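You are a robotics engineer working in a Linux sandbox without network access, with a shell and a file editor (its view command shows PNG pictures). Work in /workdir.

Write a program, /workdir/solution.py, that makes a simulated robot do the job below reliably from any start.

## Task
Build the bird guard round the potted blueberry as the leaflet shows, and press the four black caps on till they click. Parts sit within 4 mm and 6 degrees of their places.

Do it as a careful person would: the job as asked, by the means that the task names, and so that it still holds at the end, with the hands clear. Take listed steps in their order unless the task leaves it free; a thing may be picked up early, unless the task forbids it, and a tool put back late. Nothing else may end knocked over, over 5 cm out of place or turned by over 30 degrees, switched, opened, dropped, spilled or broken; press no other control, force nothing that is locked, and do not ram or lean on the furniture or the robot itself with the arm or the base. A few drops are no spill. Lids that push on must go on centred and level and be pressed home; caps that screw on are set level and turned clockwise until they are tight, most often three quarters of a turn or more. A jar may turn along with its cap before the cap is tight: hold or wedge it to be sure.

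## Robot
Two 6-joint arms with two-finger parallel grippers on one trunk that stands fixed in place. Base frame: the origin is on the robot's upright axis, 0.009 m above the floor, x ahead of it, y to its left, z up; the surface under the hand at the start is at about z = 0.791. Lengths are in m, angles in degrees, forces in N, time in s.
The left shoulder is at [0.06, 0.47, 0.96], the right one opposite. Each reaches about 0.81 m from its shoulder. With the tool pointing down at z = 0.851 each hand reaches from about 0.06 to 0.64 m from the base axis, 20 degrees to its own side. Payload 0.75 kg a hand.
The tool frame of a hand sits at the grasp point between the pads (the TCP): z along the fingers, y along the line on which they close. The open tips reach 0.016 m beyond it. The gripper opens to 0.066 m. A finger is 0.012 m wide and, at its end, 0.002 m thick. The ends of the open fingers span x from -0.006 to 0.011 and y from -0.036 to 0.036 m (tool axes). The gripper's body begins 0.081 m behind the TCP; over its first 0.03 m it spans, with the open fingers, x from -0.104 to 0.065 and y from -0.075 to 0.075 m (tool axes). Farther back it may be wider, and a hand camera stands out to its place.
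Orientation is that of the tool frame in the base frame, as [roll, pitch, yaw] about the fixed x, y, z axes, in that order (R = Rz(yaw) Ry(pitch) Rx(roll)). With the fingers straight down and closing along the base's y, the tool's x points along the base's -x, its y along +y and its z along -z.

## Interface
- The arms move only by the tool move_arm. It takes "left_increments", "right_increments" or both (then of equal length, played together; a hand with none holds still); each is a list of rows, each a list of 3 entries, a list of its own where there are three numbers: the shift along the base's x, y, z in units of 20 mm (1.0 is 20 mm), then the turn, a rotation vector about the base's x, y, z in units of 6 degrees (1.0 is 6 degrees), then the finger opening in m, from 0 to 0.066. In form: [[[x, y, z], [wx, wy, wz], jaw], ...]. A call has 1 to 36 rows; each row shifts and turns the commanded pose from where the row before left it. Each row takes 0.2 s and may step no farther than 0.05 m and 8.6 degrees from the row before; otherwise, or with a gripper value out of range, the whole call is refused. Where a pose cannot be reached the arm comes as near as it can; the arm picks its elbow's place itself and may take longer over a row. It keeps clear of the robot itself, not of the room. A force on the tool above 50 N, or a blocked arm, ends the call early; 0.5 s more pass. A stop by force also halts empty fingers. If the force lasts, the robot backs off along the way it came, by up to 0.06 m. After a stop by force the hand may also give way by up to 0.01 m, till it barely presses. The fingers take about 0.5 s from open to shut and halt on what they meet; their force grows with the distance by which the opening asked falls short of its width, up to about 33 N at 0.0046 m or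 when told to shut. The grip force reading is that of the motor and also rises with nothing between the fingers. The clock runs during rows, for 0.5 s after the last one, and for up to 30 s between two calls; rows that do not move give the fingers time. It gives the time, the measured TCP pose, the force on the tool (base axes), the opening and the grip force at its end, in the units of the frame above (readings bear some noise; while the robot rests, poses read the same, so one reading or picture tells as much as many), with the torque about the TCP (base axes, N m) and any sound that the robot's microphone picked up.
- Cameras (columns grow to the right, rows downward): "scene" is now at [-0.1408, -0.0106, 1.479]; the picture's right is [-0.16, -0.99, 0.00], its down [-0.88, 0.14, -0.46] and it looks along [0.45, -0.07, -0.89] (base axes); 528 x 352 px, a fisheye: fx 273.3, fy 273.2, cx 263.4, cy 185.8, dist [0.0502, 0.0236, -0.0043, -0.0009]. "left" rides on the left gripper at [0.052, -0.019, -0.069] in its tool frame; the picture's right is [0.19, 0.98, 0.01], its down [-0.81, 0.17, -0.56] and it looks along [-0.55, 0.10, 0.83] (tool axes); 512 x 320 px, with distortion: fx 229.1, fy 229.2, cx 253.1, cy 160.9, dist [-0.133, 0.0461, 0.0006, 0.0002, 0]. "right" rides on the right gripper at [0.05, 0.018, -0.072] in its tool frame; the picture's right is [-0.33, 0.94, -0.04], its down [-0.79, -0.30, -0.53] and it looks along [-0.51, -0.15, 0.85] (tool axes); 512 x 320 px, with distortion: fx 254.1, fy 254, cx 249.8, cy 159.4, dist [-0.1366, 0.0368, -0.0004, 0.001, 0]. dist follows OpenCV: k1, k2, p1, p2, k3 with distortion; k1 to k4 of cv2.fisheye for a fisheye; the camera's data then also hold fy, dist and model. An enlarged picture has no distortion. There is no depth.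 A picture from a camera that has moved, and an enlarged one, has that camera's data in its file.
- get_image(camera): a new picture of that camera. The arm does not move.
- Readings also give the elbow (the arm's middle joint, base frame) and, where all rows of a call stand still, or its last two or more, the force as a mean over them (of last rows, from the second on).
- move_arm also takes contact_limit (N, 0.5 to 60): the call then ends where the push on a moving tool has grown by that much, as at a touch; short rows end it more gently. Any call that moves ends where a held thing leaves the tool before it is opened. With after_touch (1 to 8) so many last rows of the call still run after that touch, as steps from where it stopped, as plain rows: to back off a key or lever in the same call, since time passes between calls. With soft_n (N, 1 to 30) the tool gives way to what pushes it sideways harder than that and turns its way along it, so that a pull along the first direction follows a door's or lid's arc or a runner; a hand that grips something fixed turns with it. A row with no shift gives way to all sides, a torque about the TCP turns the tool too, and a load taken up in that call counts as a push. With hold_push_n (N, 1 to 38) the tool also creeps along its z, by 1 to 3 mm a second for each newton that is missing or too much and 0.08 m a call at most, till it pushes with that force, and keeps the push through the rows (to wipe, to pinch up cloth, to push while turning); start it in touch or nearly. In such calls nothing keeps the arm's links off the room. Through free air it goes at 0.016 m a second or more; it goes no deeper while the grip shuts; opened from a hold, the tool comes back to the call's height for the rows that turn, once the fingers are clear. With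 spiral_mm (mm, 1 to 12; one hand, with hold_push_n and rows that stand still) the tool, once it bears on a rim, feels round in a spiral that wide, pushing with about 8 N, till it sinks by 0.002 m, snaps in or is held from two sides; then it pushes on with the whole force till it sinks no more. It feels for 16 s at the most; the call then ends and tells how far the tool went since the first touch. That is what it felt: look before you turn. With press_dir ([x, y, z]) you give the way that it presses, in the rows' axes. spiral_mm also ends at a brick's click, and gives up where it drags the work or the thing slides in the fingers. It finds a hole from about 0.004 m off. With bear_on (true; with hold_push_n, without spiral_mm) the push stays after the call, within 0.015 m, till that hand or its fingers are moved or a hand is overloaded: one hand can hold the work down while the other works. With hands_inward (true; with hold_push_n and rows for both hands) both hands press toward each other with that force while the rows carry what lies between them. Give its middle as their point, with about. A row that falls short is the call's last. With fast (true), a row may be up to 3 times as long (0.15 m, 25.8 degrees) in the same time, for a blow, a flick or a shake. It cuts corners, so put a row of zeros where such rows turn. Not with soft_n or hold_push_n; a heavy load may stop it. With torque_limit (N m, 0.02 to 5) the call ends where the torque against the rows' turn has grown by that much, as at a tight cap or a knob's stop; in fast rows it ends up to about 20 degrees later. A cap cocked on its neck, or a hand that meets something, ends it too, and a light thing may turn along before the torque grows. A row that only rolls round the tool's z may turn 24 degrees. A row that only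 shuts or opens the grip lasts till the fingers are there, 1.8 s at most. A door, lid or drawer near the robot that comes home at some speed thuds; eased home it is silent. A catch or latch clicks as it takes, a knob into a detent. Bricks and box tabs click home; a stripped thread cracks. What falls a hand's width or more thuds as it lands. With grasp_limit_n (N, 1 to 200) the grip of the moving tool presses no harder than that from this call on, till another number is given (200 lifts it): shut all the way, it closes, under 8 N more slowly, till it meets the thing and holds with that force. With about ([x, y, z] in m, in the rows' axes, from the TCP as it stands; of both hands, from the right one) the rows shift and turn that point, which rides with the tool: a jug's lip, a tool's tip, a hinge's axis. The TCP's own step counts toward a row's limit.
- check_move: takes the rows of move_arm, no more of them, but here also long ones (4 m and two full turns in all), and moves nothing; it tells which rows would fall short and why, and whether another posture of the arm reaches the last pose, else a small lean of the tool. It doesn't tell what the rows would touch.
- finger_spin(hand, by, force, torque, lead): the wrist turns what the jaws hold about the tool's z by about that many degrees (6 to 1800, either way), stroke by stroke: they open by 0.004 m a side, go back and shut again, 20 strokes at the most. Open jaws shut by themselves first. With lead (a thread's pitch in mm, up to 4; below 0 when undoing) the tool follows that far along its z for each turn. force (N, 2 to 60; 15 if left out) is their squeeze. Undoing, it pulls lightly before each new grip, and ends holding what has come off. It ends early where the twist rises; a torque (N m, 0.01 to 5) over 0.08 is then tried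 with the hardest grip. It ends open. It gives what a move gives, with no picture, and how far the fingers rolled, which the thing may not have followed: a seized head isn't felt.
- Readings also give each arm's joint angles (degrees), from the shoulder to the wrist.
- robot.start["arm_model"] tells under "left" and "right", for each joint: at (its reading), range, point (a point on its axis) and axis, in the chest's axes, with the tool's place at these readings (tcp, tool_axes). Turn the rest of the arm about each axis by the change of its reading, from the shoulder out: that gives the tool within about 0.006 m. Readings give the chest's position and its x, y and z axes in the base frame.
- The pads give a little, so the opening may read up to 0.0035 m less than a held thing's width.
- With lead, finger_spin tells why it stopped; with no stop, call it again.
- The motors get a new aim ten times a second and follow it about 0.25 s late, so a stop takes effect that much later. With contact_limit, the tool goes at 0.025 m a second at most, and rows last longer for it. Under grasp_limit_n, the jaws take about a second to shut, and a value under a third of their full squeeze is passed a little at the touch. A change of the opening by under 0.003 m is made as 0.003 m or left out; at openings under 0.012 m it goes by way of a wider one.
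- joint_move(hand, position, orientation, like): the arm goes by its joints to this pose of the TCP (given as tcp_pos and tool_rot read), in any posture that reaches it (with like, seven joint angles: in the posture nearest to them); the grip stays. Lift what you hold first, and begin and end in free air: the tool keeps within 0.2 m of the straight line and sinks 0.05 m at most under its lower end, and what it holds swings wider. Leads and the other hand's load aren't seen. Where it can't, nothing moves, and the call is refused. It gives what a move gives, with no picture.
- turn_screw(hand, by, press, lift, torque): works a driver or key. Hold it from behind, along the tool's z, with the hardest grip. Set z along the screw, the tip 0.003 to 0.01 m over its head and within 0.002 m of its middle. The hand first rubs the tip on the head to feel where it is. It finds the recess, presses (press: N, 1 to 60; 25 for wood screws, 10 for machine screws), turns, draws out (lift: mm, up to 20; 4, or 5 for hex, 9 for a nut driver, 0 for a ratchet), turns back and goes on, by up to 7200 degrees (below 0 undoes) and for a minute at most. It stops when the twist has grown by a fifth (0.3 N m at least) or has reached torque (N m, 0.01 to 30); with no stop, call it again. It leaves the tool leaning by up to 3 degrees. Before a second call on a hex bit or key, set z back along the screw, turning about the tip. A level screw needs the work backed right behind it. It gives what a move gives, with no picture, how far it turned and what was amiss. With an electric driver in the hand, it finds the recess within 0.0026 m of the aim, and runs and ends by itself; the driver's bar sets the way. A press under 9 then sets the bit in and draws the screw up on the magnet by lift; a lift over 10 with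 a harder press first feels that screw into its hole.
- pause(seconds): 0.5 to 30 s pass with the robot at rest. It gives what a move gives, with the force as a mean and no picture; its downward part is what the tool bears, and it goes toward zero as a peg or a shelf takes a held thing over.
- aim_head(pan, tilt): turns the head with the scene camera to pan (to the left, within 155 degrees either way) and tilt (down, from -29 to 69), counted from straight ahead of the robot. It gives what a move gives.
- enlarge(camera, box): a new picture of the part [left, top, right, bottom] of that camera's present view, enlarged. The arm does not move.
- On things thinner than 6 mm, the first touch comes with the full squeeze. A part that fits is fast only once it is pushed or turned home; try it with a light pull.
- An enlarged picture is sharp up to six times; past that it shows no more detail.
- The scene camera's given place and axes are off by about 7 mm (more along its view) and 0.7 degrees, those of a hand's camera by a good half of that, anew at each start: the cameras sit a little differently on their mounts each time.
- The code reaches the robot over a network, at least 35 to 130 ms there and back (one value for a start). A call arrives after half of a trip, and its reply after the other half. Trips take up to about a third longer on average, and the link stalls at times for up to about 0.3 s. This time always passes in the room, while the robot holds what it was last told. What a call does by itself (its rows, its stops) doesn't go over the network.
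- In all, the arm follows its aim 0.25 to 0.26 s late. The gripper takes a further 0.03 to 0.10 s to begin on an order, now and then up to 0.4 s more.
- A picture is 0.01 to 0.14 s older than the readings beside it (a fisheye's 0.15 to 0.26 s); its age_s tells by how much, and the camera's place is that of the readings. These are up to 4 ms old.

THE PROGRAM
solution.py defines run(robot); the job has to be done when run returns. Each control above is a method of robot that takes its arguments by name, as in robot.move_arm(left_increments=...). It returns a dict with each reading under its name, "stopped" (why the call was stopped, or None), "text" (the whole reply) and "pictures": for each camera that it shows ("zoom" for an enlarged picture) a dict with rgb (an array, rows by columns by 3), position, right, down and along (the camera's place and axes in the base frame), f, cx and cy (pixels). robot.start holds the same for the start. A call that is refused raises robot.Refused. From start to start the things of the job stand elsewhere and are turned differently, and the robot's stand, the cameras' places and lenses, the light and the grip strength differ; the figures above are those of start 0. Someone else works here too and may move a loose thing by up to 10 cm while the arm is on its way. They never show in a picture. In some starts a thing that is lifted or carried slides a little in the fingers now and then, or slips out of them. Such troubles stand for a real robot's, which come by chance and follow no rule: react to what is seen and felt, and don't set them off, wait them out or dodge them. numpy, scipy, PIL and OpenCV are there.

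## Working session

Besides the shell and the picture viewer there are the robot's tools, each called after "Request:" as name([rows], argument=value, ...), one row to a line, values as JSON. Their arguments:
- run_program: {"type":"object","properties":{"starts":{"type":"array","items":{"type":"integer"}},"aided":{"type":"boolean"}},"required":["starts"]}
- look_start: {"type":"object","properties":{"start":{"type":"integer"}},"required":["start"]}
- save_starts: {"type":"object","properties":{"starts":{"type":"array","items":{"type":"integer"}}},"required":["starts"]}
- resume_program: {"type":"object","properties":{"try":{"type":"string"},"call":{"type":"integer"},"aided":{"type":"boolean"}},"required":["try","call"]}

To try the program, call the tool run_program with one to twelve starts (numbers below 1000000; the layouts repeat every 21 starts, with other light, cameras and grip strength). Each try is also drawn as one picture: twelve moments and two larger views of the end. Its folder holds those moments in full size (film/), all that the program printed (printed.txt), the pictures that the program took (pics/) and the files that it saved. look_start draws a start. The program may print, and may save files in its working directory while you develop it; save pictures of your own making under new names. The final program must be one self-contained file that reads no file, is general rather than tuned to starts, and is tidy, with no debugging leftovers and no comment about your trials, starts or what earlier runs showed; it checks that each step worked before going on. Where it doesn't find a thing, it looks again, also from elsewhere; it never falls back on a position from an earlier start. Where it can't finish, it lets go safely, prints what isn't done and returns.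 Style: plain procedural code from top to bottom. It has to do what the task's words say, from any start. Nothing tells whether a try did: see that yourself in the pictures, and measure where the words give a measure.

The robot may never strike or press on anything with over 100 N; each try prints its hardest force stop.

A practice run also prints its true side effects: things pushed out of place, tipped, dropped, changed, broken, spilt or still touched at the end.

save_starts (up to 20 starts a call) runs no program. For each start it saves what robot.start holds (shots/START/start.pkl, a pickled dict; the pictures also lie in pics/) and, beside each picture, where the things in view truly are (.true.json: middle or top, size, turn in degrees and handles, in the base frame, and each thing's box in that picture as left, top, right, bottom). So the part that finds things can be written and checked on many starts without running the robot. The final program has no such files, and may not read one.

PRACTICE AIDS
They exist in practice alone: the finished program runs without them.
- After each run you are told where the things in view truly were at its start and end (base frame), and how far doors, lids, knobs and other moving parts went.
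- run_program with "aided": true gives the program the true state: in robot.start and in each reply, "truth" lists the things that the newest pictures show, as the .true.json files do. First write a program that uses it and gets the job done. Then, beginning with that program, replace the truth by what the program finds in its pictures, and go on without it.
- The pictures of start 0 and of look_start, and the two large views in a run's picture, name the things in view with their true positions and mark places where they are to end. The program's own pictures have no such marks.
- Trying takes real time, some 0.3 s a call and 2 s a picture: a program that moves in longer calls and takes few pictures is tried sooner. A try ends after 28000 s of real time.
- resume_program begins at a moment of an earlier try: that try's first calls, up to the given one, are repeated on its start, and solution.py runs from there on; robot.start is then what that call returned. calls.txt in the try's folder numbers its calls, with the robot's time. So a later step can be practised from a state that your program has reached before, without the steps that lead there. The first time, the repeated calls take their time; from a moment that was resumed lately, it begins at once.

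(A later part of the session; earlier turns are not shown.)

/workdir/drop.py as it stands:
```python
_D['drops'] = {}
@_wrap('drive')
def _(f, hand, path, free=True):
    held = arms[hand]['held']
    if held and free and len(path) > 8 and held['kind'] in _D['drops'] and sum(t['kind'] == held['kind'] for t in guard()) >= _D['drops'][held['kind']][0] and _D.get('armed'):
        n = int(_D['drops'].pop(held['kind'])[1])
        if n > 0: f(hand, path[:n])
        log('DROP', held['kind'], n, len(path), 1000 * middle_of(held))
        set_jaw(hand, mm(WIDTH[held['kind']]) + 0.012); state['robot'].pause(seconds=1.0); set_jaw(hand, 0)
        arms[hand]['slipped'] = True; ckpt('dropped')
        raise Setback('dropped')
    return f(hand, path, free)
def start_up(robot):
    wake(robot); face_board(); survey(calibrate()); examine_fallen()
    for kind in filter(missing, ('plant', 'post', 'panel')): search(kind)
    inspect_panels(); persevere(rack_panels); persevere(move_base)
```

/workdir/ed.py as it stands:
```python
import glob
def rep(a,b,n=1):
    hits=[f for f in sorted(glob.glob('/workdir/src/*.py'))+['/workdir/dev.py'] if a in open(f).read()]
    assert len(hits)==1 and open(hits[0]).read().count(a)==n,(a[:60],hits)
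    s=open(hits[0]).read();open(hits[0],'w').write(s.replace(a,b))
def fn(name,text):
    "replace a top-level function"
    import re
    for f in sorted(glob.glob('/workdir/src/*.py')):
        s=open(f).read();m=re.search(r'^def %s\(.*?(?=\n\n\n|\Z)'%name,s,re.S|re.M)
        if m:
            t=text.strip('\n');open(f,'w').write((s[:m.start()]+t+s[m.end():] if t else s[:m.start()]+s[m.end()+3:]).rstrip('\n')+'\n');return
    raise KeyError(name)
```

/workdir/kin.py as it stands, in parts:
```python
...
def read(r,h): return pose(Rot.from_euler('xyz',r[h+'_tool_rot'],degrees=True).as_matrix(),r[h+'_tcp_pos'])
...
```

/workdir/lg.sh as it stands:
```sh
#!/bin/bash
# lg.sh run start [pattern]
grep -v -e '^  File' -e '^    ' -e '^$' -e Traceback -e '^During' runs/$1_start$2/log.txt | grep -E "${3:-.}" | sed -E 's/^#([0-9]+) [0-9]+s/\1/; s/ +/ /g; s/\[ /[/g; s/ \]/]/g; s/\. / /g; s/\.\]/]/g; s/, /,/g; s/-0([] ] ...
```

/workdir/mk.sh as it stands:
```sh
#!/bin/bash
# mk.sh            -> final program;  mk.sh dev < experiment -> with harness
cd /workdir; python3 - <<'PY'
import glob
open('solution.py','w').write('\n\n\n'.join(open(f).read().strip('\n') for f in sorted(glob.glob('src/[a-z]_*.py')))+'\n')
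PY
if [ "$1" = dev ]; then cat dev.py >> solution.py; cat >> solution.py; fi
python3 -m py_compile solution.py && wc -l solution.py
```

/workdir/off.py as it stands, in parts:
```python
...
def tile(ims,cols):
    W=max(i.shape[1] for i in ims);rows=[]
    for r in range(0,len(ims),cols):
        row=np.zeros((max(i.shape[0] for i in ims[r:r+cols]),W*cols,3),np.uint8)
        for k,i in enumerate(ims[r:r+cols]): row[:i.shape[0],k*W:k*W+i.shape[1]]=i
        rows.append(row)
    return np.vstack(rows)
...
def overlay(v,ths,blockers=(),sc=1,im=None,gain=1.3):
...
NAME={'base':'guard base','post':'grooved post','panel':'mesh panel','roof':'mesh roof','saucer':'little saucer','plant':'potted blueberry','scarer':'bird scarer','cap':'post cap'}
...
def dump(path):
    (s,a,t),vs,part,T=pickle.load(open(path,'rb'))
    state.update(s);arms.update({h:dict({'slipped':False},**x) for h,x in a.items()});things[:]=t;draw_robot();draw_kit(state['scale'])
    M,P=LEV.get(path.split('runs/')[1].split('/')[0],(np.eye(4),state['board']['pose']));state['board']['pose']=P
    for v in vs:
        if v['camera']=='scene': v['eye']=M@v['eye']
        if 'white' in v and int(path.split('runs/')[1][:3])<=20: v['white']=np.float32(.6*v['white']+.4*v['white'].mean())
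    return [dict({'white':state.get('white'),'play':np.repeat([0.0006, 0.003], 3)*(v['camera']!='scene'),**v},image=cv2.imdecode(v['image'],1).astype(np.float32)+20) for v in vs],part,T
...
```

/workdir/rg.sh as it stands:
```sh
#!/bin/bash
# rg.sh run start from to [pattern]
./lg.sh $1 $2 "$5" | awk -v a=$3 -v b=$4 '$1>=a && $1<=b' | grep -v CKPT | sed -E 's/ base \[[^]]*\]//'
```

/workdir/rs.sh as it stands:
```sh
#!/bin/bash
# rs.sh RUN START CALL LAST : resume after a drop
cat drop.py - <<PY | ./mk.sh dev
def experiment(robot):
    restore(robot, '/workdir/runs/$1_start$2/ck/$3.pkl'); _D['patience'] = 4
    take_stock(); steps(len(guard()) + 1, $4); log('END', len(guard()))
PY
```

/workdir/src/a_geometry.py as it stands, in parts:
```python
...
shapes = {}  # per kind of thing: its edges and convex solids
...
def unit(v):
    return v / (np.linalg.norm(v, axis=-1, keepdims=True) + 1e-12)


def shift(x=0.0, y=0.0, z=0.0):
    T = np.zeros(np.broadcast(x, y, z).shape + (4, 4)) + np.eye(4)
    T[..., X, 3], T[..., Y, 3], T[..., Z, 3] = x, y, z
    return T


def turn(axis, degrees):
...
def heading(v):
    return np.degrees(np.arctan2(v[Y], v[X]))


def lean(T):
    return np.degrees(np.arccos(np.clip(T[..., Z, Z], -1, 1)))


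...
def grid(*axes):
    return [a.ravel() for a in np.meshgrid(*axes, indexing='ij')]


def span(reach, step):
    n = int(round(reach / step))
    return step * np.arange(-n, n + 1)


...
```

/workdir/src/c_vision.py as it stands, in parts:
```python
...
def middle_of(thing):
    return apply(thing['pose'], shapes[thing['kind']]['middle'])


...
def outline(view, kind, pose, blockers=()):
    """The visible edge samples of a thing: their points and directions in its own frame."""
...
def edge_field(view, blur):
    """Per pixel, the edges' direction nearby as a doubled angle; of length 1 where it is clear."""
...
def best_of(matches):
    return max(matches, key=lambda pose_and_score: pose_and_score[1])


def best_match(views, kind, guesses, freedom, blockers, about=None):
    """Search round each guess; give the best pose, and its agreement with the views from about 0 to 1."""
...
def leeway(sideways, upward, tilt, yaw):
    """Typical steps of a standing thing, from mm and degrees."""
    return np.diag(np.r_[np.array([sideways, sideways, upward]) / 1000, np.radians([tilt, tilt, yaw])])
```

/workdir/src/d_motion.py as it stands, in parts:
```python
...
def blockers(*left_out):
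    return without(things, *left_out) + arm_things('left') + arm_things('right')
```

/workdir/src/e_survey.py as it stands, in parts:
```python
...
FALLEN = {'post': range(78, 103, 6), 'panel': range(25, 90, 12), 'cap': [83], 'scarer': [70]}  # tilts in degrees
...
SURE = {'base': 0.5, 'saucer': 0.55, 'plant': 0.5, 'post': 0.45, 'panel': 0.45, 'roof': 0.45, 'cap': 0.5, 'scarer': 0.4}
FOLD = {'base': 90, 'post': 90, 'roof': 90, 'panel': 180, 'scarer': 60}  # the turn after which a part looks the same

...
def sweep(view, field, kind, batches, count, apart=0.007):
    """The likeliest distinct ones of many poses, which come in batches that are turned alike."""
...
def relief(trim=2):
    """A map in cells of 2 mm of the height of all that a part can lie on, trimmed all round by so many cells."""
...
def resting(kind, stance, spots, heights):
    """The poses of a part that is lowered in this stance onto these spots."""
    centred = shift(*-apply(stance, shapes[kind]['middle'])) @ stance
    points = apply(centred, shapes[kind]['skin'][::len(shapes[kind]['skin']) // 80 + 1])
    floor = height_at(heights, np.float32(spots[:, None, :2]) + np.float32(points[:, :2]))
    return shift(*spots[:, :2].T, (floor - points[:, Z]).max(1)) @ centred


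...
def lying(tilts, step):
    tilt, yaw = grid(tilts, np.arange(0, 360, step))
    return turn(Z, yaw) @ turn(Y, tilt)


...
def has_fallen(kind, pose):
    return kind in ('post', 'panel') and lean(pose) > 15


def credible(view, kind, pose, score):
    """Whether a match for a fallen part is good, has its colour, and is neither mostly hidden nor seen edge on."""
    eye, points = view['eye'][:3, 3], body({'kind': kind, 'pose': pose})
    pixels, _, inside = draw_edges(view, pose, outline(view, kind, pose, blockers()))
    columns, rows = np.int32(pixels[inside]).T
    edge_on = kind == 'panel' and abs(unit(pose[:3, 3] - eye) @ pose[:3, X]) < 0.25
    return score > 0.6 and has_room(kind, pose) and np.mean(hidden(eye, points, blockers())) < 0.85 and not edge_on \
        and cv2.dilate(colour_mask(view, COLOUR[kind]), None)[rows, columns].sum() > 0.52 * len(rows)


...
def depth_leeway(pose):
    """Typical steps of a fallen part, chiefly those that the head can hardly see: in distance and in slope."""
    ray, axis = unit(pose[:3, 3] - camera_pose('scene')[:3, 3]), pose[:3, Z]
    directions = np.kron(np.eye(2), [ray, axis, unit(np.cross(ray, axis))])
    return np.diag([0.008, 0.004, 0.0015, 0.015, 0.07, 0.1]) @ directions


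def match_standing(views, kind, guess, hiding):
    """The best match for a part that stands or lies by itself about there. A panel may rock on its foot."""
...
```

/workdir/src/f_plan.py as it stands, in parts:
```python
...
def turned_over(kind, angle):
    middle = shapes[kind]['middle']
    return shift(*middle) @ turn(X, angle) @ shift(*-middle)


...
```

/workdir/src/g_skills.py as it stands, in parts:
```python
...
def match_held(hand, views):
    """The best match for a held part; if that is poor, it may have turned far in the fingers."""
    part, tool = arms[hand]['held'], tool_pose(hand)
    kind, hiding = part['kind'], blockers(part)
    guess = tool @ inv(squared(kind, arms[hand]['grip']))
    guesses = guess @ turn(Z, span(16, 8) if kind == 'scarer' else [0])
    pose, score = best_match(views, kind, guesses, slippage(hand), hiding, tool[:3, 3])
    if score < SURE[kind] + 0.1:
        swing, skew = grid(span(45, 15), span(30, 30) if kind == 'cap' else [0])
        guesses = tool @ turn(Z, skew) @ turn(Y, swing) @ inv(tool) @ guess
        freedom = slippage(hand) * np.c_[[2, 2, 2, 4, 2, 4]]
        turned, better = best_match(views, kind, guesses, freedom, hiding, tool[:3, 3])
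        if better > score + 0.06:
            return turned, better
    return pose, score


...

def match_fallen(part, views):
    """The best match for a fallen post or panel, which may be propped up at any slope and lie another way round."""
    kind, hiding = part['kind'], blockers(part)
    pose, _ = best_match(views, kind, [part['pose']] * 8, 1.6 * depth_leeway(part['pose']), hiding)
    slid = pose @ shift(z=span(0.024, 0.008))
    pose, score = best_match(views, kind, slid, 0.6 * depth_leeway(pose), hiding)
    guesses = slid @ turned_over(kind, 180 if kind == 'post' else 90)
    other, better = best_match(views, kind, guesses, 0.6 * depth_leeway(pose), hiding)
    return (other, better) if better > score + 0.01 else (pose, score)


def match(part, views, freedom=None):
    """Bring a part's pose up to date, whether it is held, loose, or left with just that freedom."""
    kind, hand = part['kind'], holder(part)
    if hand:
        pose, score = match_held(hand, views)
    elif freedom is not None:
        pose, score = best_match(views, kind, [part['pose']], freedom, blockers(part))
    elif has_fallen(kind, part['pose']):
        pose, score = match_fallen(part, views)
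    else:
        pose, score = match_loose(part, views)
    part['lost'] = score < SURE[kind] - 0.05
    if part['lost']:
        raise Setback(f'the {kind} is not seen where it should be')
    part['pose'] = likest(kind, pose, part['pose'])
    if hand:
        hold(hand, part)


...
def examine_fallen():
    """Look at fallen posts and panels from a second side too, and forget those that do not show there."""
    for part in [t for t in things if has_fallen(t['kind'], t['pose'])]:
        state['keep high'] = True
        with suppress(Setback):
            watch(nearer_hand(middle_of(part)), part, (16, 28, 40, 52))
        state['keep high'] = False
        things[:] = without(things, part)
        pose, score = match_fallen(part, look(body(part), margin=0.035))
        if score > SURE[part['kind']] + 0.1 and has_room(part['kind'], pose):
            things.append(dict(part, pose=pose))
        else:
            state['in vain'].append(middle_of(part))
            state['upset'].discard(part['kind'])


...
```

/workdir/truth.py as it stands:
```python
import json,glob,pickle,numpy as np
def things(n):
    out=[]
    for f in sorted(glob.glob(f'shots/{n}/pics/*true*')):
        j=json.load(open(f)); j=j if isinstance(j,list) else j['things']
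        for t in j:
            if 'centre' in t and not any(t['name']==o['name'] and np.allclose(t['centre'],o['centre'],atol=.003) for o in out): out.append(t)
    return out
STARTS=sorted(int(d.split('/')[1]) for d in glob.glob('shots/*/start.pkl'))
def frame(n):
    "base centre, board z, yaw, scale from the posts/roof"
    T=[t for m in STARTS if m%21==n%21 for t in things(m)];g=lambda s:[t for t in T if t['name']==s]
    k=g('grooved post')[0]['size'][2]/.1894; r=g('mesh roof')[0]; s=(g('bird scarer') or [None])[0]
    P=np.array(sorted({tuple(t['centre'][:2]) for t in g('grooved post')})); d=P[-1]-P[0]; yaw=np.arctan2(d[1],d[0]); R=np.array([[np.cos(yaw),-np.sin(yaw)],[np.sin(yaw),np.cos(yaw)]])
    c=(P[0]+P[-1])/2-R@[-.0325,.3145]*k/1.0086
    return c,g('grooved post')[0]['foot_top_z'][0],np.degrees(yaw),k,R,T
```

View /workdir/v/a.jpg

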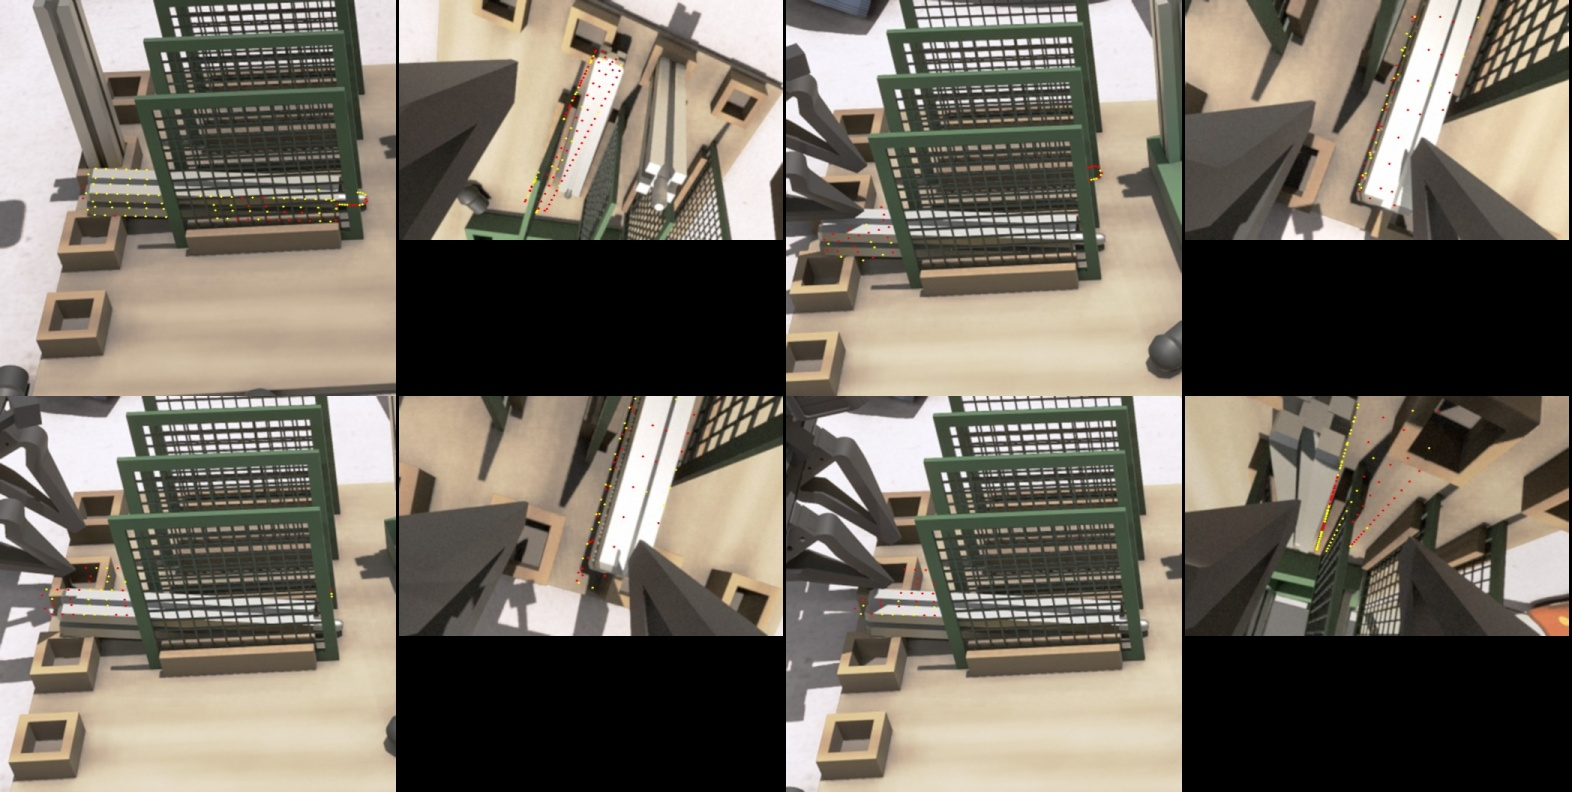

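```bash
cd /workdir && python3 - <<'EOF'
from ed import *
fn('match_fallen','''
def match_fallen(part, views):
    """The best match for a fallen post or panel, which may be propped up or rolled and lie another way round."""
    kind, hiding, pose = part['kind'], blockers(part), part['pose']
    ray = unit(middle_of(part) - camera_pose('scene')[:3, 3])
    distance, roll = grid(span(0.024, 0.012), span(33, 22) if kind == 'post' else [0])
    guesses = [pose, *shift(*np.outer(ray, distance)) @ pose @ turn(Z, roll)]
    pose, _ = best_match(views, kind, guesses, depth_leeway(pose), hiding)
    slid = pose @ shift(z=span(0.024, 0.008))
    pose, score = best_match(views, kind, slid, 0.6 * depth_leeway(pose), hiding)
    guesses = slid @ turned_over(kind, 180 if kind == 'post' else 90)
    other, better = best_match(views, kind, guesses, 0.6 * depth_leeway(pose), hiding)
    return (other, better) if better > score + 0.01 else (pose, score)
''')
EOF
grep -n -A3 "^def span" src/a_geometry.py; cat > t86.py <<'EOF'
exec(open('off.py').read())
ims=[]
for f in sys.argv[2:]:
    run,n,c=f.split('/')
    V,part,T=dump(f'runs/{run}_start{n}/o/{int(c):04d}_fallen.pkl');kind=part['kind']
    camera_pose=lambda c:V[0]['eye'];U=[u for u in T if u['name']==NAME[kind] and u['tilt']>8][0]
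    t0=time.time();p,s=match_fallen(part,V);q=dict(part,pose=p)
    print(f,'%.2f'%s,'before',(1000*(middle_of(part)-U['centre'])).round(),'err',(1000*(middle_of(q)-U['centre'])).round(),'%.0f/%d'%(lean(p),U['tilt']),'roll %.0f'%(heading(p[Z])%90),[len(outline(v,kind,p,blockers(part))) for v in V],'%.0fs'%(time.time()-t0),flush=True)
    ims.append(tile([overlay(v,[q],blockers(part)) for v in V],2))
cv2.imwrite(sys.argv[1],cv2.resize(tile(ims,2),None,fx=.75,fy=.75,interpolation=cv2.INTER_AREA))
EOF
(python3 t86.py v/a.jpg 032/126/209 032/126/265 032/126/297 032/126/318 > o1.txt 2>&1 &  python3 t86.py v/b.jpg 031/123/214 031/123/234 031/123/244 031/127/144 031/127/256 031/124/220 > o2.txt 2>&1; wait); cat o1.txt o2.txt
```

```text
91:def span(reach, step):
92-    n = int(round(reach / step))
93-    return step * np.arange(-n, n + 1)
94-
032/126/209 0.56 before [-3. 11.  7.] err [-17.  -8.  21.] 92/98 roll 1 [119, 145] 6s
032/126/265 0.53 before [ 30. -12.   5.] err [23.  7.  2.] 75/98 roll 18 [26, 117] 5s
032/126/297 0.60 before [27.  3.  0.] err [ 8.  7. 22.] 94/98 roll 5 [40, 114] 5s
032/126/318 0.59 before [27. 14.  0.] err [28.  7. -1.] 98/98 roll 90 [31, 123] 6s
031/123/214 0.79 before [ 1. -5.  2.] err [ 7. -3. -3.] 90/90 roll 1 [145, 158] 7s
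031/123/234 0.48 before [ 24. -13.  16.] err [29. -8.  5.] 113/90 roll 88 [141, 151] 6s
031/123/244 0.75 before [-27. -12.  20.] err [ 5. -3. -2.] 91/90 roll 0 [146, 160] 6s
031/127/144 0.73 before [ 0. -0.  0.] err [ 2.  3. -1.] 102/102 roll 4 [109, 156] 5s
031/127/256 0.77 before [ 14.  17. -15.] err [ 1.  2. -0.] 101/102 roll 4 [155, 158] 3s
Traceback (most recent call last):
  File "/workdir/t86.py", line 6, in <module>
    camera_pose=lambda c:V[0]['eye'];U=[u for u in T if u['name']==NAME[kind] and u['tilt']>8][0]
                                       ~~~~~~~~~~~~~~~~~~~~~~~~~~~~~~~~~~~~~~~~~~~~~~~~~~~~~~~^^^
IndexError: list index out of range
```

```bash
cd /workdir && cat > t87.py <<'EOF'
exec(open('off.py').read())
ims=[]
for c in (209,265,318):
    V,part,T=dump(f'runs/032_start126/o/{c:04d}_fallen.pkl');kind='post'
    U=[u for u in T if u['name']==NAME[kind] and u['tilt']>8][0];R=[]
    for roll in range(0,90,10):
        G=[shift(*U['centre'])@shift(.003,0,0)@turn(Z,y)@turn(Y,98)@turn(Z,roll)@shift(*-shapes[kind]['middle']) for y in (-86,-82,-78)]
        R.append(best_match(V,kind,G,leeway(2,2,1,1),blockers(part)))
    p,s=best_of(R);q=dict(part,pose=p);print(c,np.array([r[1] for r in R]),(1000*(middle_of(q)-U['centre'])).round(),heading(p[Z])%90,heading(p[:3,2]),heading(part['pose'][:3,2]))
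    ims.append(tile([overlay(v,[q],blockers(part)) for v in V],2))
cv2.imwrite('v/a.jpg',cv2.resize(tile(ims,2),None,fx=.75,fy=.75,interpolation=cv2.INTER_AREA))
EOF
python3 t87.py
```

```text
209 [0.66 0.61 0.44 0.42 0.45 0.45 0.45 0.48 0.59] [ 2. -0.  0.] 89.85231649733925 -84.58857605478049 -105.46032056431952
265 [0.75 0.55 0.53 0.49 0.58 0.5  0.56 0.62 0.74] [ 1. -0.  1.] 0.2482900619870918 -84.62872583318803 100.17895451130704
318 [0.66 0.54 0.48 0.37 0.39 0.42 0.46 0.5  0.56] [ 4. -0. -0.] 89.9608153481758 -84.61029389787531 -83.83642266463725
```

View /workdir/v/a.jpg

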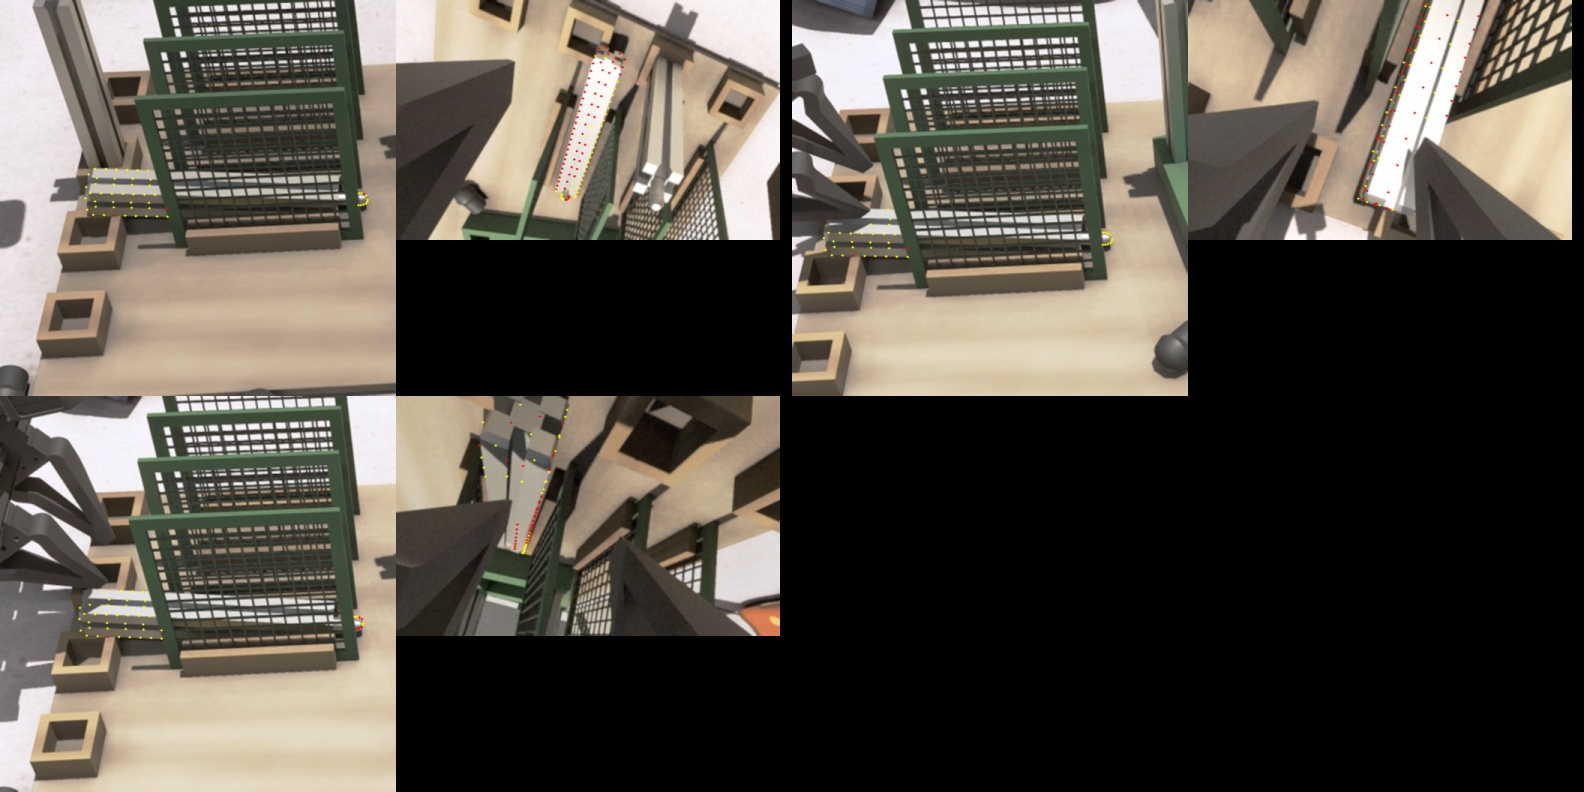

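```bash
cd /workdir && python3 - <<'EOF'
from ed import *
fn('match_fallen','''
def match_fallen(part, views):
    """The best match for a fallen post or panel, which may be propped up and lie another way round."""
    kind, hiding, heights, guesses = part['kind'], blockers(part), relief(), [part['pose']] * 3
    spots = middle_of(part) + np.transpose(grid(span(0.045, 0.003), span(0.045, 0.003), [0]))
    for tilt in FALLEN[kind]:
        batches = [resting(kind, stance, spots, heights) for stance in lying([tilt], 3)]
        for view in views:
            guesses += sweep(view, edge_field(view, 3), kind, batches, 3, 0.015)
    pose, _ = best_of(match_standing(views, kind, guess, hiding) for guess in guesses)
    slid = pose @ shift(z=span(0.024, 0.008))
    pose, score = best_match(views, kind, slid, 0.6 * depth_leeway(pose), hiding)
    guesses = slid @ turned_over(kind, 180 if kind == 'post' else 90)
    other, better = best_match(views, kind, guesses, 0.6 * depth_leeway(pose), hiding)
    return (other, better) if better > score + 0.01 else (pose, score)
''')
EOF
(python3 t86.py v/a.jpg 032/126/209 032/126/265 032/126/297 032/126/318 032/126/306 031/125/391 > o1.txt 2>&1 &  python3 t86.py v/b.jpg 031/123/214 031/123/234 031/123/244 031/127/144 031/127/256 031/122/355 > o2.txt 2>&1; wait); cat o1.txt o2.txt
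```

```text
032/126/209 0.72 before [-3. 11.  7.] err [-0.  7.  4.] 97/98 roll 3 [48, 154] 21s
032/126/265 0.74 before [ 30. -12.   5.] err [ 1. 11.  4.] 96/98 roll 87 [35, 131] 15s
032/126/297 0.74 before [27.  3.  0.] err [ 2. -1.  2.] 98/98 roll 0 [51, 137] 18s
032/126/318 0.70 before [27. 14.  0.] err [ 6.  2. -4.] 101/98 roll 90 [42, 103] 19s
032/126/306 0.65 before [26. 23.  5.] err [ 3. 22.  4.] 97/98 roll 89 [50, 106] 15s
031/125/391 0.85 before [ 7. -0.  0.] err [ 8. -0. -1.] 73/107 roll 90 [182, 221] 16s
031/123/214 0.79 before [ 1. -5.  2.] err [ 7. -3. -3.] 90/90 roll 1 [145, 158] 15s
031/123/234 0.77 before [ 24. -13.  16.] err [ 3. -4. -1.] 90/90 roll 89 [146, 160] 14s
031/123/244 0.76 before [-27. -12.  20.] err [ 5. -3. -2.] 90/90 roll 0 [146, 160] 22s
031/127/144 0.73 before [ 0. -0.  0.] err [1. 1. 0.] 102/102 roll 4 [106, 156] 13s
031/127/256 0.78 before [ 14.  17. -15.] err [ 1.  2. -0.] 102/102 roll 4 [155, 157] 17s
031/122/355 0.63 before [-68.  37.  29.] err [-29. -22.  15.] 82/98 roll 3 [51, 149] 18s
```

```bash
cd /workdir && python3 - <<'EOF'
from ed import *
rep("""    guesses = guess @ turn(Z, span(16, 8) if kind == 'scarer' else [0])
""","""    guesses = guess @ turn(Z, span(16, 8) if kind == 'scarer' else [0])
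    if has_fallen(kind, guess):
        guesses = guess @ shift(z=span(0.024, 0.008))
""")
rep("""    part['lost'] = score < SURE[kind] - 0.05
""","""    part['lost'] = score < (SURE_OF_FALLEN if has_fallen(kind, pose) and not hand else SURE[kind] - 0.05)
""")
rep("if score > SURE[part['kind']] + 0.1 and has_room","if score > SURE_OF_FALLEN and has_room")
rep("return score > 0.6 and has_room","return score > SURE_OF_FALLEN - 0.04 and has_room")
rep("FOLD = {'base': 90,","SURE_OF_FALLEN = 0.64\nFOLD = {'base': 90,")
EOF
./rs.sh 031 126 197 5
```

```text
2451 solution.py
```

Request:
resume_program(try="031_start126", call=197, aided=true)

```text
start 126: the program ran to its end; ended at 754 s after 137 calls; force stops 0; side effects: none; picture: runs/033_start126/film.png
truly, at the start (base frame, m): grooved post middle [0.589, 0.303, 0.899], turned 94.0 degrees; mesh panel middle [0.605, 0.186, 0.874], turned -86.0 degrees; grooved post middle [0.519, 0.298, 0.899], turned 94.0 degrees; mesh panel middle [0.556, 0.183, 0.874], turned -86.0 degrees; grooved post middle [0.448, 0.293, 0.899], turned 94.0 degrees; mesh panel middle [0.507, 0.179, 0.874], turned -86.0 degrees; grooved post middle [0.377, 0.287, 0.899], turned 94.0 degrees; mesh panel middle [0.439, 0.162, 0.874], turned -73.0 degrees; little saucer middle [0.41, -0.162, 0.812], turned -86.0 degrees; potted blueberry middle [0.416, -0.27, 0.879], turned -86.0 degrees; mesh roof middle [0.568, -0.26, 0.82], turned -86.0 degrees; bird scarer middle [0.578, -0.136, 0.84], turned -86.0 degrees; post cap middle [0.392, 0.055, 0.815], turned -99.0 degrees; post cap middle [0.33, 0.321, 0.803], turned -54.0 degrees; post cap middle [0.401, 0.377, 0.803], turned -105.0 degrees; post cap middle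 [0.316, 0.161, 0.803], turned -122.0 degrees
truly, at the end (base frame, m): grooved post middle [0.555, 0.058, 0.905], turned 109.0 degrees; mesh panel middle [0.605, 0.186, 0.874], turned -86.0 degrees; grooved post middle [0.468, -0.123, 0.905], turned 19.0 degrees; mesh panel middle [0.556, 0.183, 0.874], turned -86.0 degrees; grooved post middle [0.421, 0.011, 0.905], turned 19.0 degrees; mesh panel middle [0.508, 0.179, 0.874], turned -86.0 degrees; grooved post middle [0.601, -0.076, 0.905], turned -71.0 degrees; mesh panel middle [0.452, 0.173, 0.874], turned -86.0 degrees; little saucer middle [0.41, -0.162, 0.812], turned -86.0 degrees; potted blueberry middle [0.416, -0.27, 0.879], turned -86.0 degrees; mesh roof middle [0.568, -0.26, 0.82], turned -86.0 degrees; bird scarer middle [0.578, -0.136, 0.84], turned -86.0 degrees; post cap middle [0.392, 0.055, 0.815], turned -99.0 degrees; post cap middle [0.33, 0.321, 0.803], turned -54.0 degrees; post cap middle [0.401, 0.377, 0.803], turned -105.0 degrees; post cap middle [0.316, 0.161, 0.803], turned -122.0 degrees
Setback: the post is not seen where it should be.
```

```bash
cd /workdir && ./rg.sh 033 126 197 500 | cut -c1-150 | grep -v "to seat" | head -40
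```

```text
206 survey sa93 pl85 ro71 po82 pa81 pa85 pa91 pa96 sc78 ca90 ca90 ca81 ca75
206 plan left seat 0.7 grip [0 0 126.3] t55 [[32,12,119,-90,29,112],[51,51,51,33,30,-41]]
209 match post sl 0.67 [0.3 0 -0.2 -0.1 0 -0.2] err [1.8 -0.7 0.1] lean 0.0/0
212 took left post True width 22.0 29.0 [1.4 -0.9 0.6 -0.3 -0.2 -0.3]
215 match post sl 0.72 [3.3 0.5 -0.1 0.7 -0.8 -0.4] err [3.5 0.1 -0.5] lean 0.9/1
215 plan left seat 0.5 grip [0.1 0.2 127] t54 [[51,51,49,33,32,-40]]
221 match post slr 0.71 [-2 2.8 -1.6 0.7 0.6 0.2] 
229 match post slr 0.68 [0.2 -0.1 -0.3 -0.1 0.1 0] 
236 match post slr 0.72 [0.2 0.1 0.1 0 -0.1 0.1] 
244 survey sc78 sa93 pl85 ro72 pa81 pa85 pa91 pa97 ca90 ca90 ca81 ca75
252 search right post []
254 search left post [(array([477.1,196.9,829.4]),np.float64(0.7237384272556678))]
254 plan left hand over 3.9 grip [-1.4 0 34] t135 [[15,27,103,44,47,-105],[53,35,89,122,45,-135]]
257 fallen post sl 0.63 [14.3 -159.3 -34.8 12.9 30.6 -175.4] err [2.2 29.1 1.7] lean 82.6/95
257 match post sl 0.63 [0 0 0 0 0 0] err [-4.9 0.9 4.4] lean 102.1/95
257 SETBACK the post is not seen where it should be ['advance','carry_on','take','match']
265 survey sc78 sa93 pl85 ro72 pa81 pa81 pa85 pa92 ca90 ca90 ca81 ca75
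271 survey sc78 sa93 pl85 ro72 pa81 pa85 pa91 pa97 ca90 ca90 ca82 ca75
279 search right post []
281 search left post [(array([488 ,199 ,819.5]),np.float64(0.6339434554729055))]
281 plan left hand over 4.8 grip [-5.7 0 29.7] t135 [[13,29,100,44,50,-106],[53,34,91,122,45,-136]]
284 fallen post sl 0.66 [-13.6 -3.4 9.3 0.1 -7.9 -0.6] err [-6 -0.4 4] lean 100.9/95
284 match post sl 0.66 [-13.6 -3.4 9.3 0.1 -7.9 -0.6] err [-6 -0.4 4] lean 100.9/95
284 took left post False width 40.7 0.1 
284 plan left hand over 4.2 grip [-1.4 0 34] t135 [[15,25,108,50,40,-115],[53,35,89,122,45,-135]]
287 fallen post sl 0.72 [-0.8 19.5 -4.2 -0.6 2.6 1.2] err [-5.6 19 0.6] lean 100.4/95
287 match post sl 0.72 [-0.8 19.5 -4.2 -0.6 2.6 1.2] err [-5.6 19 0.6] lean 100.4/95
287 took left post False width 40.7 0.1 
287 plan left hand over 5.0 grip [-5.7 0 55] t135 [[15,26,107,50,42,-112],[54,35,86,120,42,-131]]
290 fallen post sl 0.70 [0.3 -8 -1.6 -0.3 -0.6 -0.2] err [-5.5 10.9 -0.5] lean 100.1/95
290 match post sl 0.70 [0.3 -8 -1.6 -0.3 -0.6 -0.2] err [-5.5 10.9 -0.5] lean 100.1/95
290 took left post False width 40.7 0.0 
290 plan left hand over 5.0 grip [-5.7 0 29.7] t135 [[13,25,109,50,43,-115],[53,34,91,122,45,-136]]
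293 fallen post sl 0.68 [0.7 -1.7 -0.4 -0.1 0.2 0] err [-4.8 9.2 -0.7] lean 100.0/95
293 match post sl 0.68 [0.7 -1.7 -0.4 -0.1 0.2 0] err [-4.8 9.2 -0.7] lean 100.0/95
296 took left post True width 30.6 29.0 [0 1.4 -0.2 -0.5 -0.2 -0.1]
299 match post sl 0.78 [1.8 -14.2 -6.1 2.1 -0.2 0.7] err [2.1 -2.5 -1.2] lean 102.0/102
299 plan left hand over 2.1 grip [-9.8 0.3 14] t137 [[52,34,95,126,50,-140]]
304 match post slr 0.78 [0.2 2.2 -2.9 0.3 0 0] err [2.9 0.6 -0.6] lean 50.2/50
307 took right post True width 22.0 29.3 [-0.8 0.5 -0.8 -0.4 0 -0.3]
```

```bash
cd /workdir && ls -d runs/03* | tr '\n' ' ' && rm -rf old/src_033 && cp -r src old/src_033 && ./rg.sh 033 126 307 500 | cut -c1-150 | tail -8 && ./rs.sh 031 127 131 5
```

```text
runs/030_start116 runs/030_start119 runs/031_start120 runs/031_start121 runs/031_start122 runs/031_start123 runs/031_start124 runs/031_start125 runs/031_start126 runs/031_start127 runs/032_start126 runs/033_start126 309 plan right seat 0.4 grip [-0.8 0.5 100.3] t45 [[62,34,80,-48,41,74]]
317 match post slr 0.75 [0.2 0.3 1.7 0.1 0 -0.1] 
317 to seat [-2.1 -3.5 -41.3 -5.2 2.5 -0.6] err [2.2 0.3 1.2] lean 5.8/6
325 match post lr 0.69 [1.2 0.4 -1.2 0.1 -0.8 -0.3] 
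325 to seat [0 0.2 -11.8 -0.2 0.7 0.4] err [2.1 -0.1 0.1] lean 0.7/1
332 match post slr 0.77 [-0.1 0.2 -0.2 0 0.1 -0.1] 
332 to seat [0 0 0.1 0 0 0.1] err [2.4 0.6 -0.8] lean 0.0/0
334 END 5
2451 solution.py
```

Request:
resume_program(try="031_start127", call=131, aided=true)

```text
start 127: the program ran to its end; ended at 482 s after 120 calls; force stops 0; side effects: none; picture: runs/034_start127/film.png
truly, at the start (base frame, m): grooved post middle [0.557, 0.333, 0.908], turned -179.0 degrees; mesh panel middle [0.574, 0.213, 0.883], turned -85.0 degrees; grooved post middle [0.484, 0.327, 0.908], turned 95.0 degrees; mesh panel middle [0.524, 0.209, 0.883], turned -85.0 degrees; grooved post middle [0.411, 0.321, 0.908], turned 95.0 degrees; mesh panel middle [0.47, 0.205, 0.883], turned -85.0 degrees; grooved post middle [0.338, 0.316, 0.908], turned 95.0 degrees; mesh panel middle [0.422, 0.201, 0.883], turned -85.0 degrees; little saucer middle [0.376, -0.149, 0.819], turned -85.0 degrees; potted blueberry middle [0.383, -0.26, 0.887], turned -85.0 degrees; mesh roof middle [0.54, -0.248, 0.826], turned -85.0 degrees; bird scarer middle [0.55, -0.12, 0.848], turned -85.0 degrees; post cap middle [0.289, 0.041, 0.809], turned -141.0 degrees; post cap middle [0.339, 0.129, 0.822], turned 147.0 degrees; post cap middle [0.297, 0.286, 0.822], turned -160.0 degrees; post cap middle [0.684, 0.162, 0.809], turned 154.0 degrees
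truly, at the end (base frame, m): grooved post middle [0.533, 0.108, 0.914], turned -167.0 degrees; mesh panel middle [0.574, 0.213, 0.883], turned -85.0 degrees; grooved post middle [0.565, -0.035, 0.914], turned -77.0 degrees; mesh panel middle [0.524, 0.209, 0.883], turned -85.0 degrees; grooved post middle [0.422, -0.067, 0.914], turned 103.0 degrees; mesh panel middle [0.47, 0.205, 0.883], turned -85.0 degrees; grooved post middle [0.39, 0.076, 0.914], turned -168.0 degrees; mesh panel middle [0.422, 0.201, 0.883], turned -85.0 degrees; little saucer middle [0.376, -0.149, 0.819], turned -85.0 degrees; potted blueberry middle [0.383, -0.26, 0.887], turned -85.0 degrees; mesh roof middle [0.54, -0.248, 0.826], turned -85.0 degrees; bird scarer middle [0.55, -0.12, 0.848], turned -85.0 degrees; post cap middle [0.289, 0.041, 0.809], turned -141.0 degrees; post cap middle [0.339, 0.129, 0.822], turned 147.0 degrees; post cap middle [0.297, 0.286, 0.822], turned -160.0 degrees; post cap middle [0.684, 0.162, 0.809], turned 154.0 degrees
```

```bash
cd /workdir && cat mk.sh && wc -l src/*.py && ./mk.sh && wc -l solution.py && awk 'length>120 {print FILENAME": "FNR": "length}' src/*.py && grep -n "truth" src/*.py; ls; ls runs 2>/dev/null | tail -5
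```

```text
#!/bin/bash
# mk.sh            -> final program;  mk.sh dev < experiment -> with harness
cd /workdir; python3 - <<'PY'
import glob
open('solution.py','w').write('\n\n\n'.join(open(f).read().strip('\n') for f in sorted(glob.glob('src/[a-z]_*.py')))+'\n')
PY
if [ "$1" = dev ]; then cat dev.py >> solution.py; cat >> solution.py; fi
python3 -m py_compile solution.py && wc -l solution.py
   162 src/a_geometry.py
   160 src/b_shapes.py
   305 src/c_vision.py
   280 src/d_motion.py
   436 src/e_survey.py
   344 src/f_plan.py
   431 src/g_skills.py
   158 src/h_main.py
  2276 total
2290 solution.py
2290 solution.py
src/b_shapes.py: 144: 122
src/d_motion.py: 183: 122
src/e_survey.py: 43: 126
src/e_survey.py: 272: 135
src/e_survey.py: 363: 123
__pycache__
cal4.pkl
calx4.pkl
capf0.pkl
capf1.pkl
capg.pkl
capr0.pkl
capr1.pkl
caps_019.pkl
capset0.pkl
capset1.pkl
cl.py
dev.py
devlib.py
drop.py
e.py
ed.py
exp1.py
exp2.py
exp3.py
exp4.py
exp5.py
exp6.py
exp7.py
gb.py
kin.py
lay.py
lev.pkl
lg.sh
mk.sh
mont.py
mot0.py
o1.txt
o2.txt
off.py
old
pics
rg.sh
rs.sh
runs
scarer_views.pkl
sh.py
shots
solution.py
src
start0
t1.py
t10.py
t11.py
t12.py
t12b.py
t13.py
t14.py
t15.py
t16.py
t17.py
t18.py
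t19.py
t2.py
t20.py
t21.py
t22.py
t23.py
t24.py
t25.py
t26.py
t27.py
t28.py
t29.py
t3.py
t30.py
t31.py
t32.py
t33.py
t34.py
t35.py
t36.py
t37.py
t38.py
t39.py
t4.py
t40.py
t41.py
t42.py
t43.py
t44.py
t45.py
t46.py
t47.py
t48.py
t49.py
t5.py
t50.py
t51.py
t52.py
t53.py
t54.py
t55.py
t56.py
t57.py
t58.py
t59.py
t6.py
t60.py
t61.py
t62.py
t63.py
t64.py
t65.py
t66.py
t67.py
t68.py
t69.py
t7.py
t70.py
t71.py
t72.py
t73.py
t74.py
t75.py
t76.py
t77.py
t78.py
t79.py
t8.py
t80.py
t81.py
t82.py
t83.py
t84.py
t85.py
t86.py
t87.py
t9.py
tr.py
truth.py
v
vis.py
x_drop.py
031_start126
031_start127
032_start126
033_start126
034_start127
```

```bash
cd /workdir && cat src/h_main.py
```

```text
# ---------------------------------------------------------------- the job

def wake(robot):
    """Take the first readings and raise both arms out of the view."""
    start = robot.start
    state.update({'robot': robot, 'lens': dict(start['pictures']), 'head error': np.eye(4), 'clicks': 0,
                  'board height': 0.81, 'keep high': True, 'in vain': [], 'upset': set(), 'searches': 0})
    for hand in SIDE:
        mount = inv(read_pose(start, hand)) @ given_pose(start['pictures'][hand])
        arms[hand] = {'shoulder': shift(*shoulder(hand)), 'offsets': np.zeros(6), 'flex': np.zeros(6),
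                      'given mount': mount, 'mount': mount, 'jaw': OPEN, 'held': None, 'slipped': False}
    take_readings(start)
    draw_robot()
    draw_kit(0.00102)
    for hand, arm in arms.items():
        arm['command'] = resting_command(hand)
        drawn_in = np.r_[arm['q'][0], REST[1:5], arm['q'][5]]
        drive(hand, np.vstack([np.linspace(a, b, int(stride(hand, a, b) / 0.03) + 2)[1:]
                               for a, b in ((arm['q'], drawn_in), (drawn_in, REST))]))


def candidates(kind, seat):
    """The parts to choose from: one in a hand, else one at the seat, else any that could topple, else all."""
    if not loose(kind):
        take_stock()
    if not loose(kind):
        search(kind)
    if not loose(kind):
        state['searches'] += 1
        raise Setback(f'no loose {kind} is to be found')
    held = [part for part in loose(kind) if holder(part)]
    there = [part for part in loose(kind) if stands_at(part, place(kind, seat))]
    return held or there or strays(kind) or loose(kind)


def carry_on(parts, seat):
    """Take one of these parts one step nearer to the seat."""
    trip = plan(parts, things[0]['pose'] @ seat)
    hand, part, kind = trip['hand'], trip['part'], trip['part']['kind']
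    if not holder(part):
        part['pose'] = trip['poses'][0]
        if take(hand, part, trip['grip']):
            lift(hand, headroom(part, place(kind, seat)))
            if kind != 'cap':
                match(part, look(body(part), margin=0.025))
    elif not gripped(hand):
        raise Setback(f'the {kind} has slipped out of the {hand} hand')
    elif trip['way'] == 'hand over':
        hand_over(hand, trip['poses'][-1], trip['next grip'])
    elif trip['way'] == 'put down':
        put_down(hand, trip['poses'][-1])
    else:
        seat_part(hand, seat, trip['poses'][-1])


def advance(kind, seat):
    """Say whether a part of this kind sits in the seat; if not, bring one nearer."""
    parts = candidates(kind, seat)
    if not holder(parts[0]) and stands_at(parts[0], place(kind, seat)) and sits(parts[0], seat):
        return True
    carry_on(parts, seat)
    return False


def inspect_panels():
    """Look from the side too, since the head cannot tell whether a panel stands in its holder or leans against it."""
    panels = sorted(loose('panel'), key=lambda part: part['pose'][X, 3])
    for hand, panel in zip(SIDE, panels[1:]):
        with suppress(Setback):
            watch(hand, panel)
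    views = look(cloud(panels)) if panels else []
    for panel in panels:
        with suppress(Setback):
            match(panel, views)


def rack_panels():
    """Take a panel that could topple one step nearer to an empty holder; say whether none is left."""
    empty = [pose for pose in holder_poses('panel')
             if not any(in_holder(part, pose) and not holder(part) for part in loose('panel'))]
    if not any(map(holder, loose('panel'))) and not strays('panel'):
        return True
    state['seat'] = inv(things[0]['pose']) @ empty[0]
    carry_on(candidates('panel', state['seat']), state['seat'])
    return False


def take_stock():
    """After a setback, draw both arms back and see afresh where everything is."""
    for hand, arm in arms.items():
        if arm['held'] is things[0]:
            let_go(hand)
            things[0]['pose'] = on_board(things[0]['pose'])
        if arm['held'] and not gripped(hand):
            things[:] = without(things, arm['held'])
            state['upset'].add(arm['held']['kind'])
            with suppress(Setback):
                let_go(hand)
        with suppress(Setback):
            if arm['held']:
                glide(hand, shift(z=headroom(arm['held'], things[0]['pose'] @ state['seat'])) @ tool_pose(hand))
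            else:
                rest(hand)
    view, board = overview(), state['board']
    board['pose'] = best_match([view], 'board', [board['pose']], leeway(2, 0, 0, 0.7), blockers(board))[0]
    if not follow_guard([view]):
        pose, score = find_base(view)
        if score > SURE['base']:
            move_group(guard(), on_board(likest('base', pose, things[0]['pose'])))
            follow_guard([view])
    if not any(arm['held'] for arm in arms.values()):
        survey(view)
        examine_fallen()


def persevere(step, *arguments):
    """Repeat a step till it says that it is done, and take stock after each setback."""
    for _ in range(20):
        try:
            if step(*arguments):
                return
        except Setback as trouble:
            print(f'Setback: {trouble}.')
            with suppress(Setback):
                take_stock()
    raise Setback('twenty attempts were not enough')


def leave_off():
    """Set down what the hands still hold, and draw them back."""
    for hand, arm in arms.items():
        with suppress(Setback):
            if arm['held']:
                lay_aside(hand)
        with suppress(Setback):
            rest(hand)


def run(robot):
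    fitted = 0
    try:
        wake(robot)
        face_board()
        survey(calibrate())
        examine_fallen()
        for kind in filter(missing, ('plant', 'post', 'panel')):
            search(kind)
        inspect_panels()
        persevere(rack_panels)
        persevere(move_base)
        for kind, state['seat'] in seats():
            persevere(advance, kind, state['seat'])
            fitted += 1
        print('The bird guard is built, and all four caps have clicked.')
    except (Setback, robot.Refused) as trouble:
        print(f"Stopped, since {trouble}. Not fitted: {', '.join(kind for kind, _ in seats()[fitted:])}.")
    if things:
        leave_off()
```

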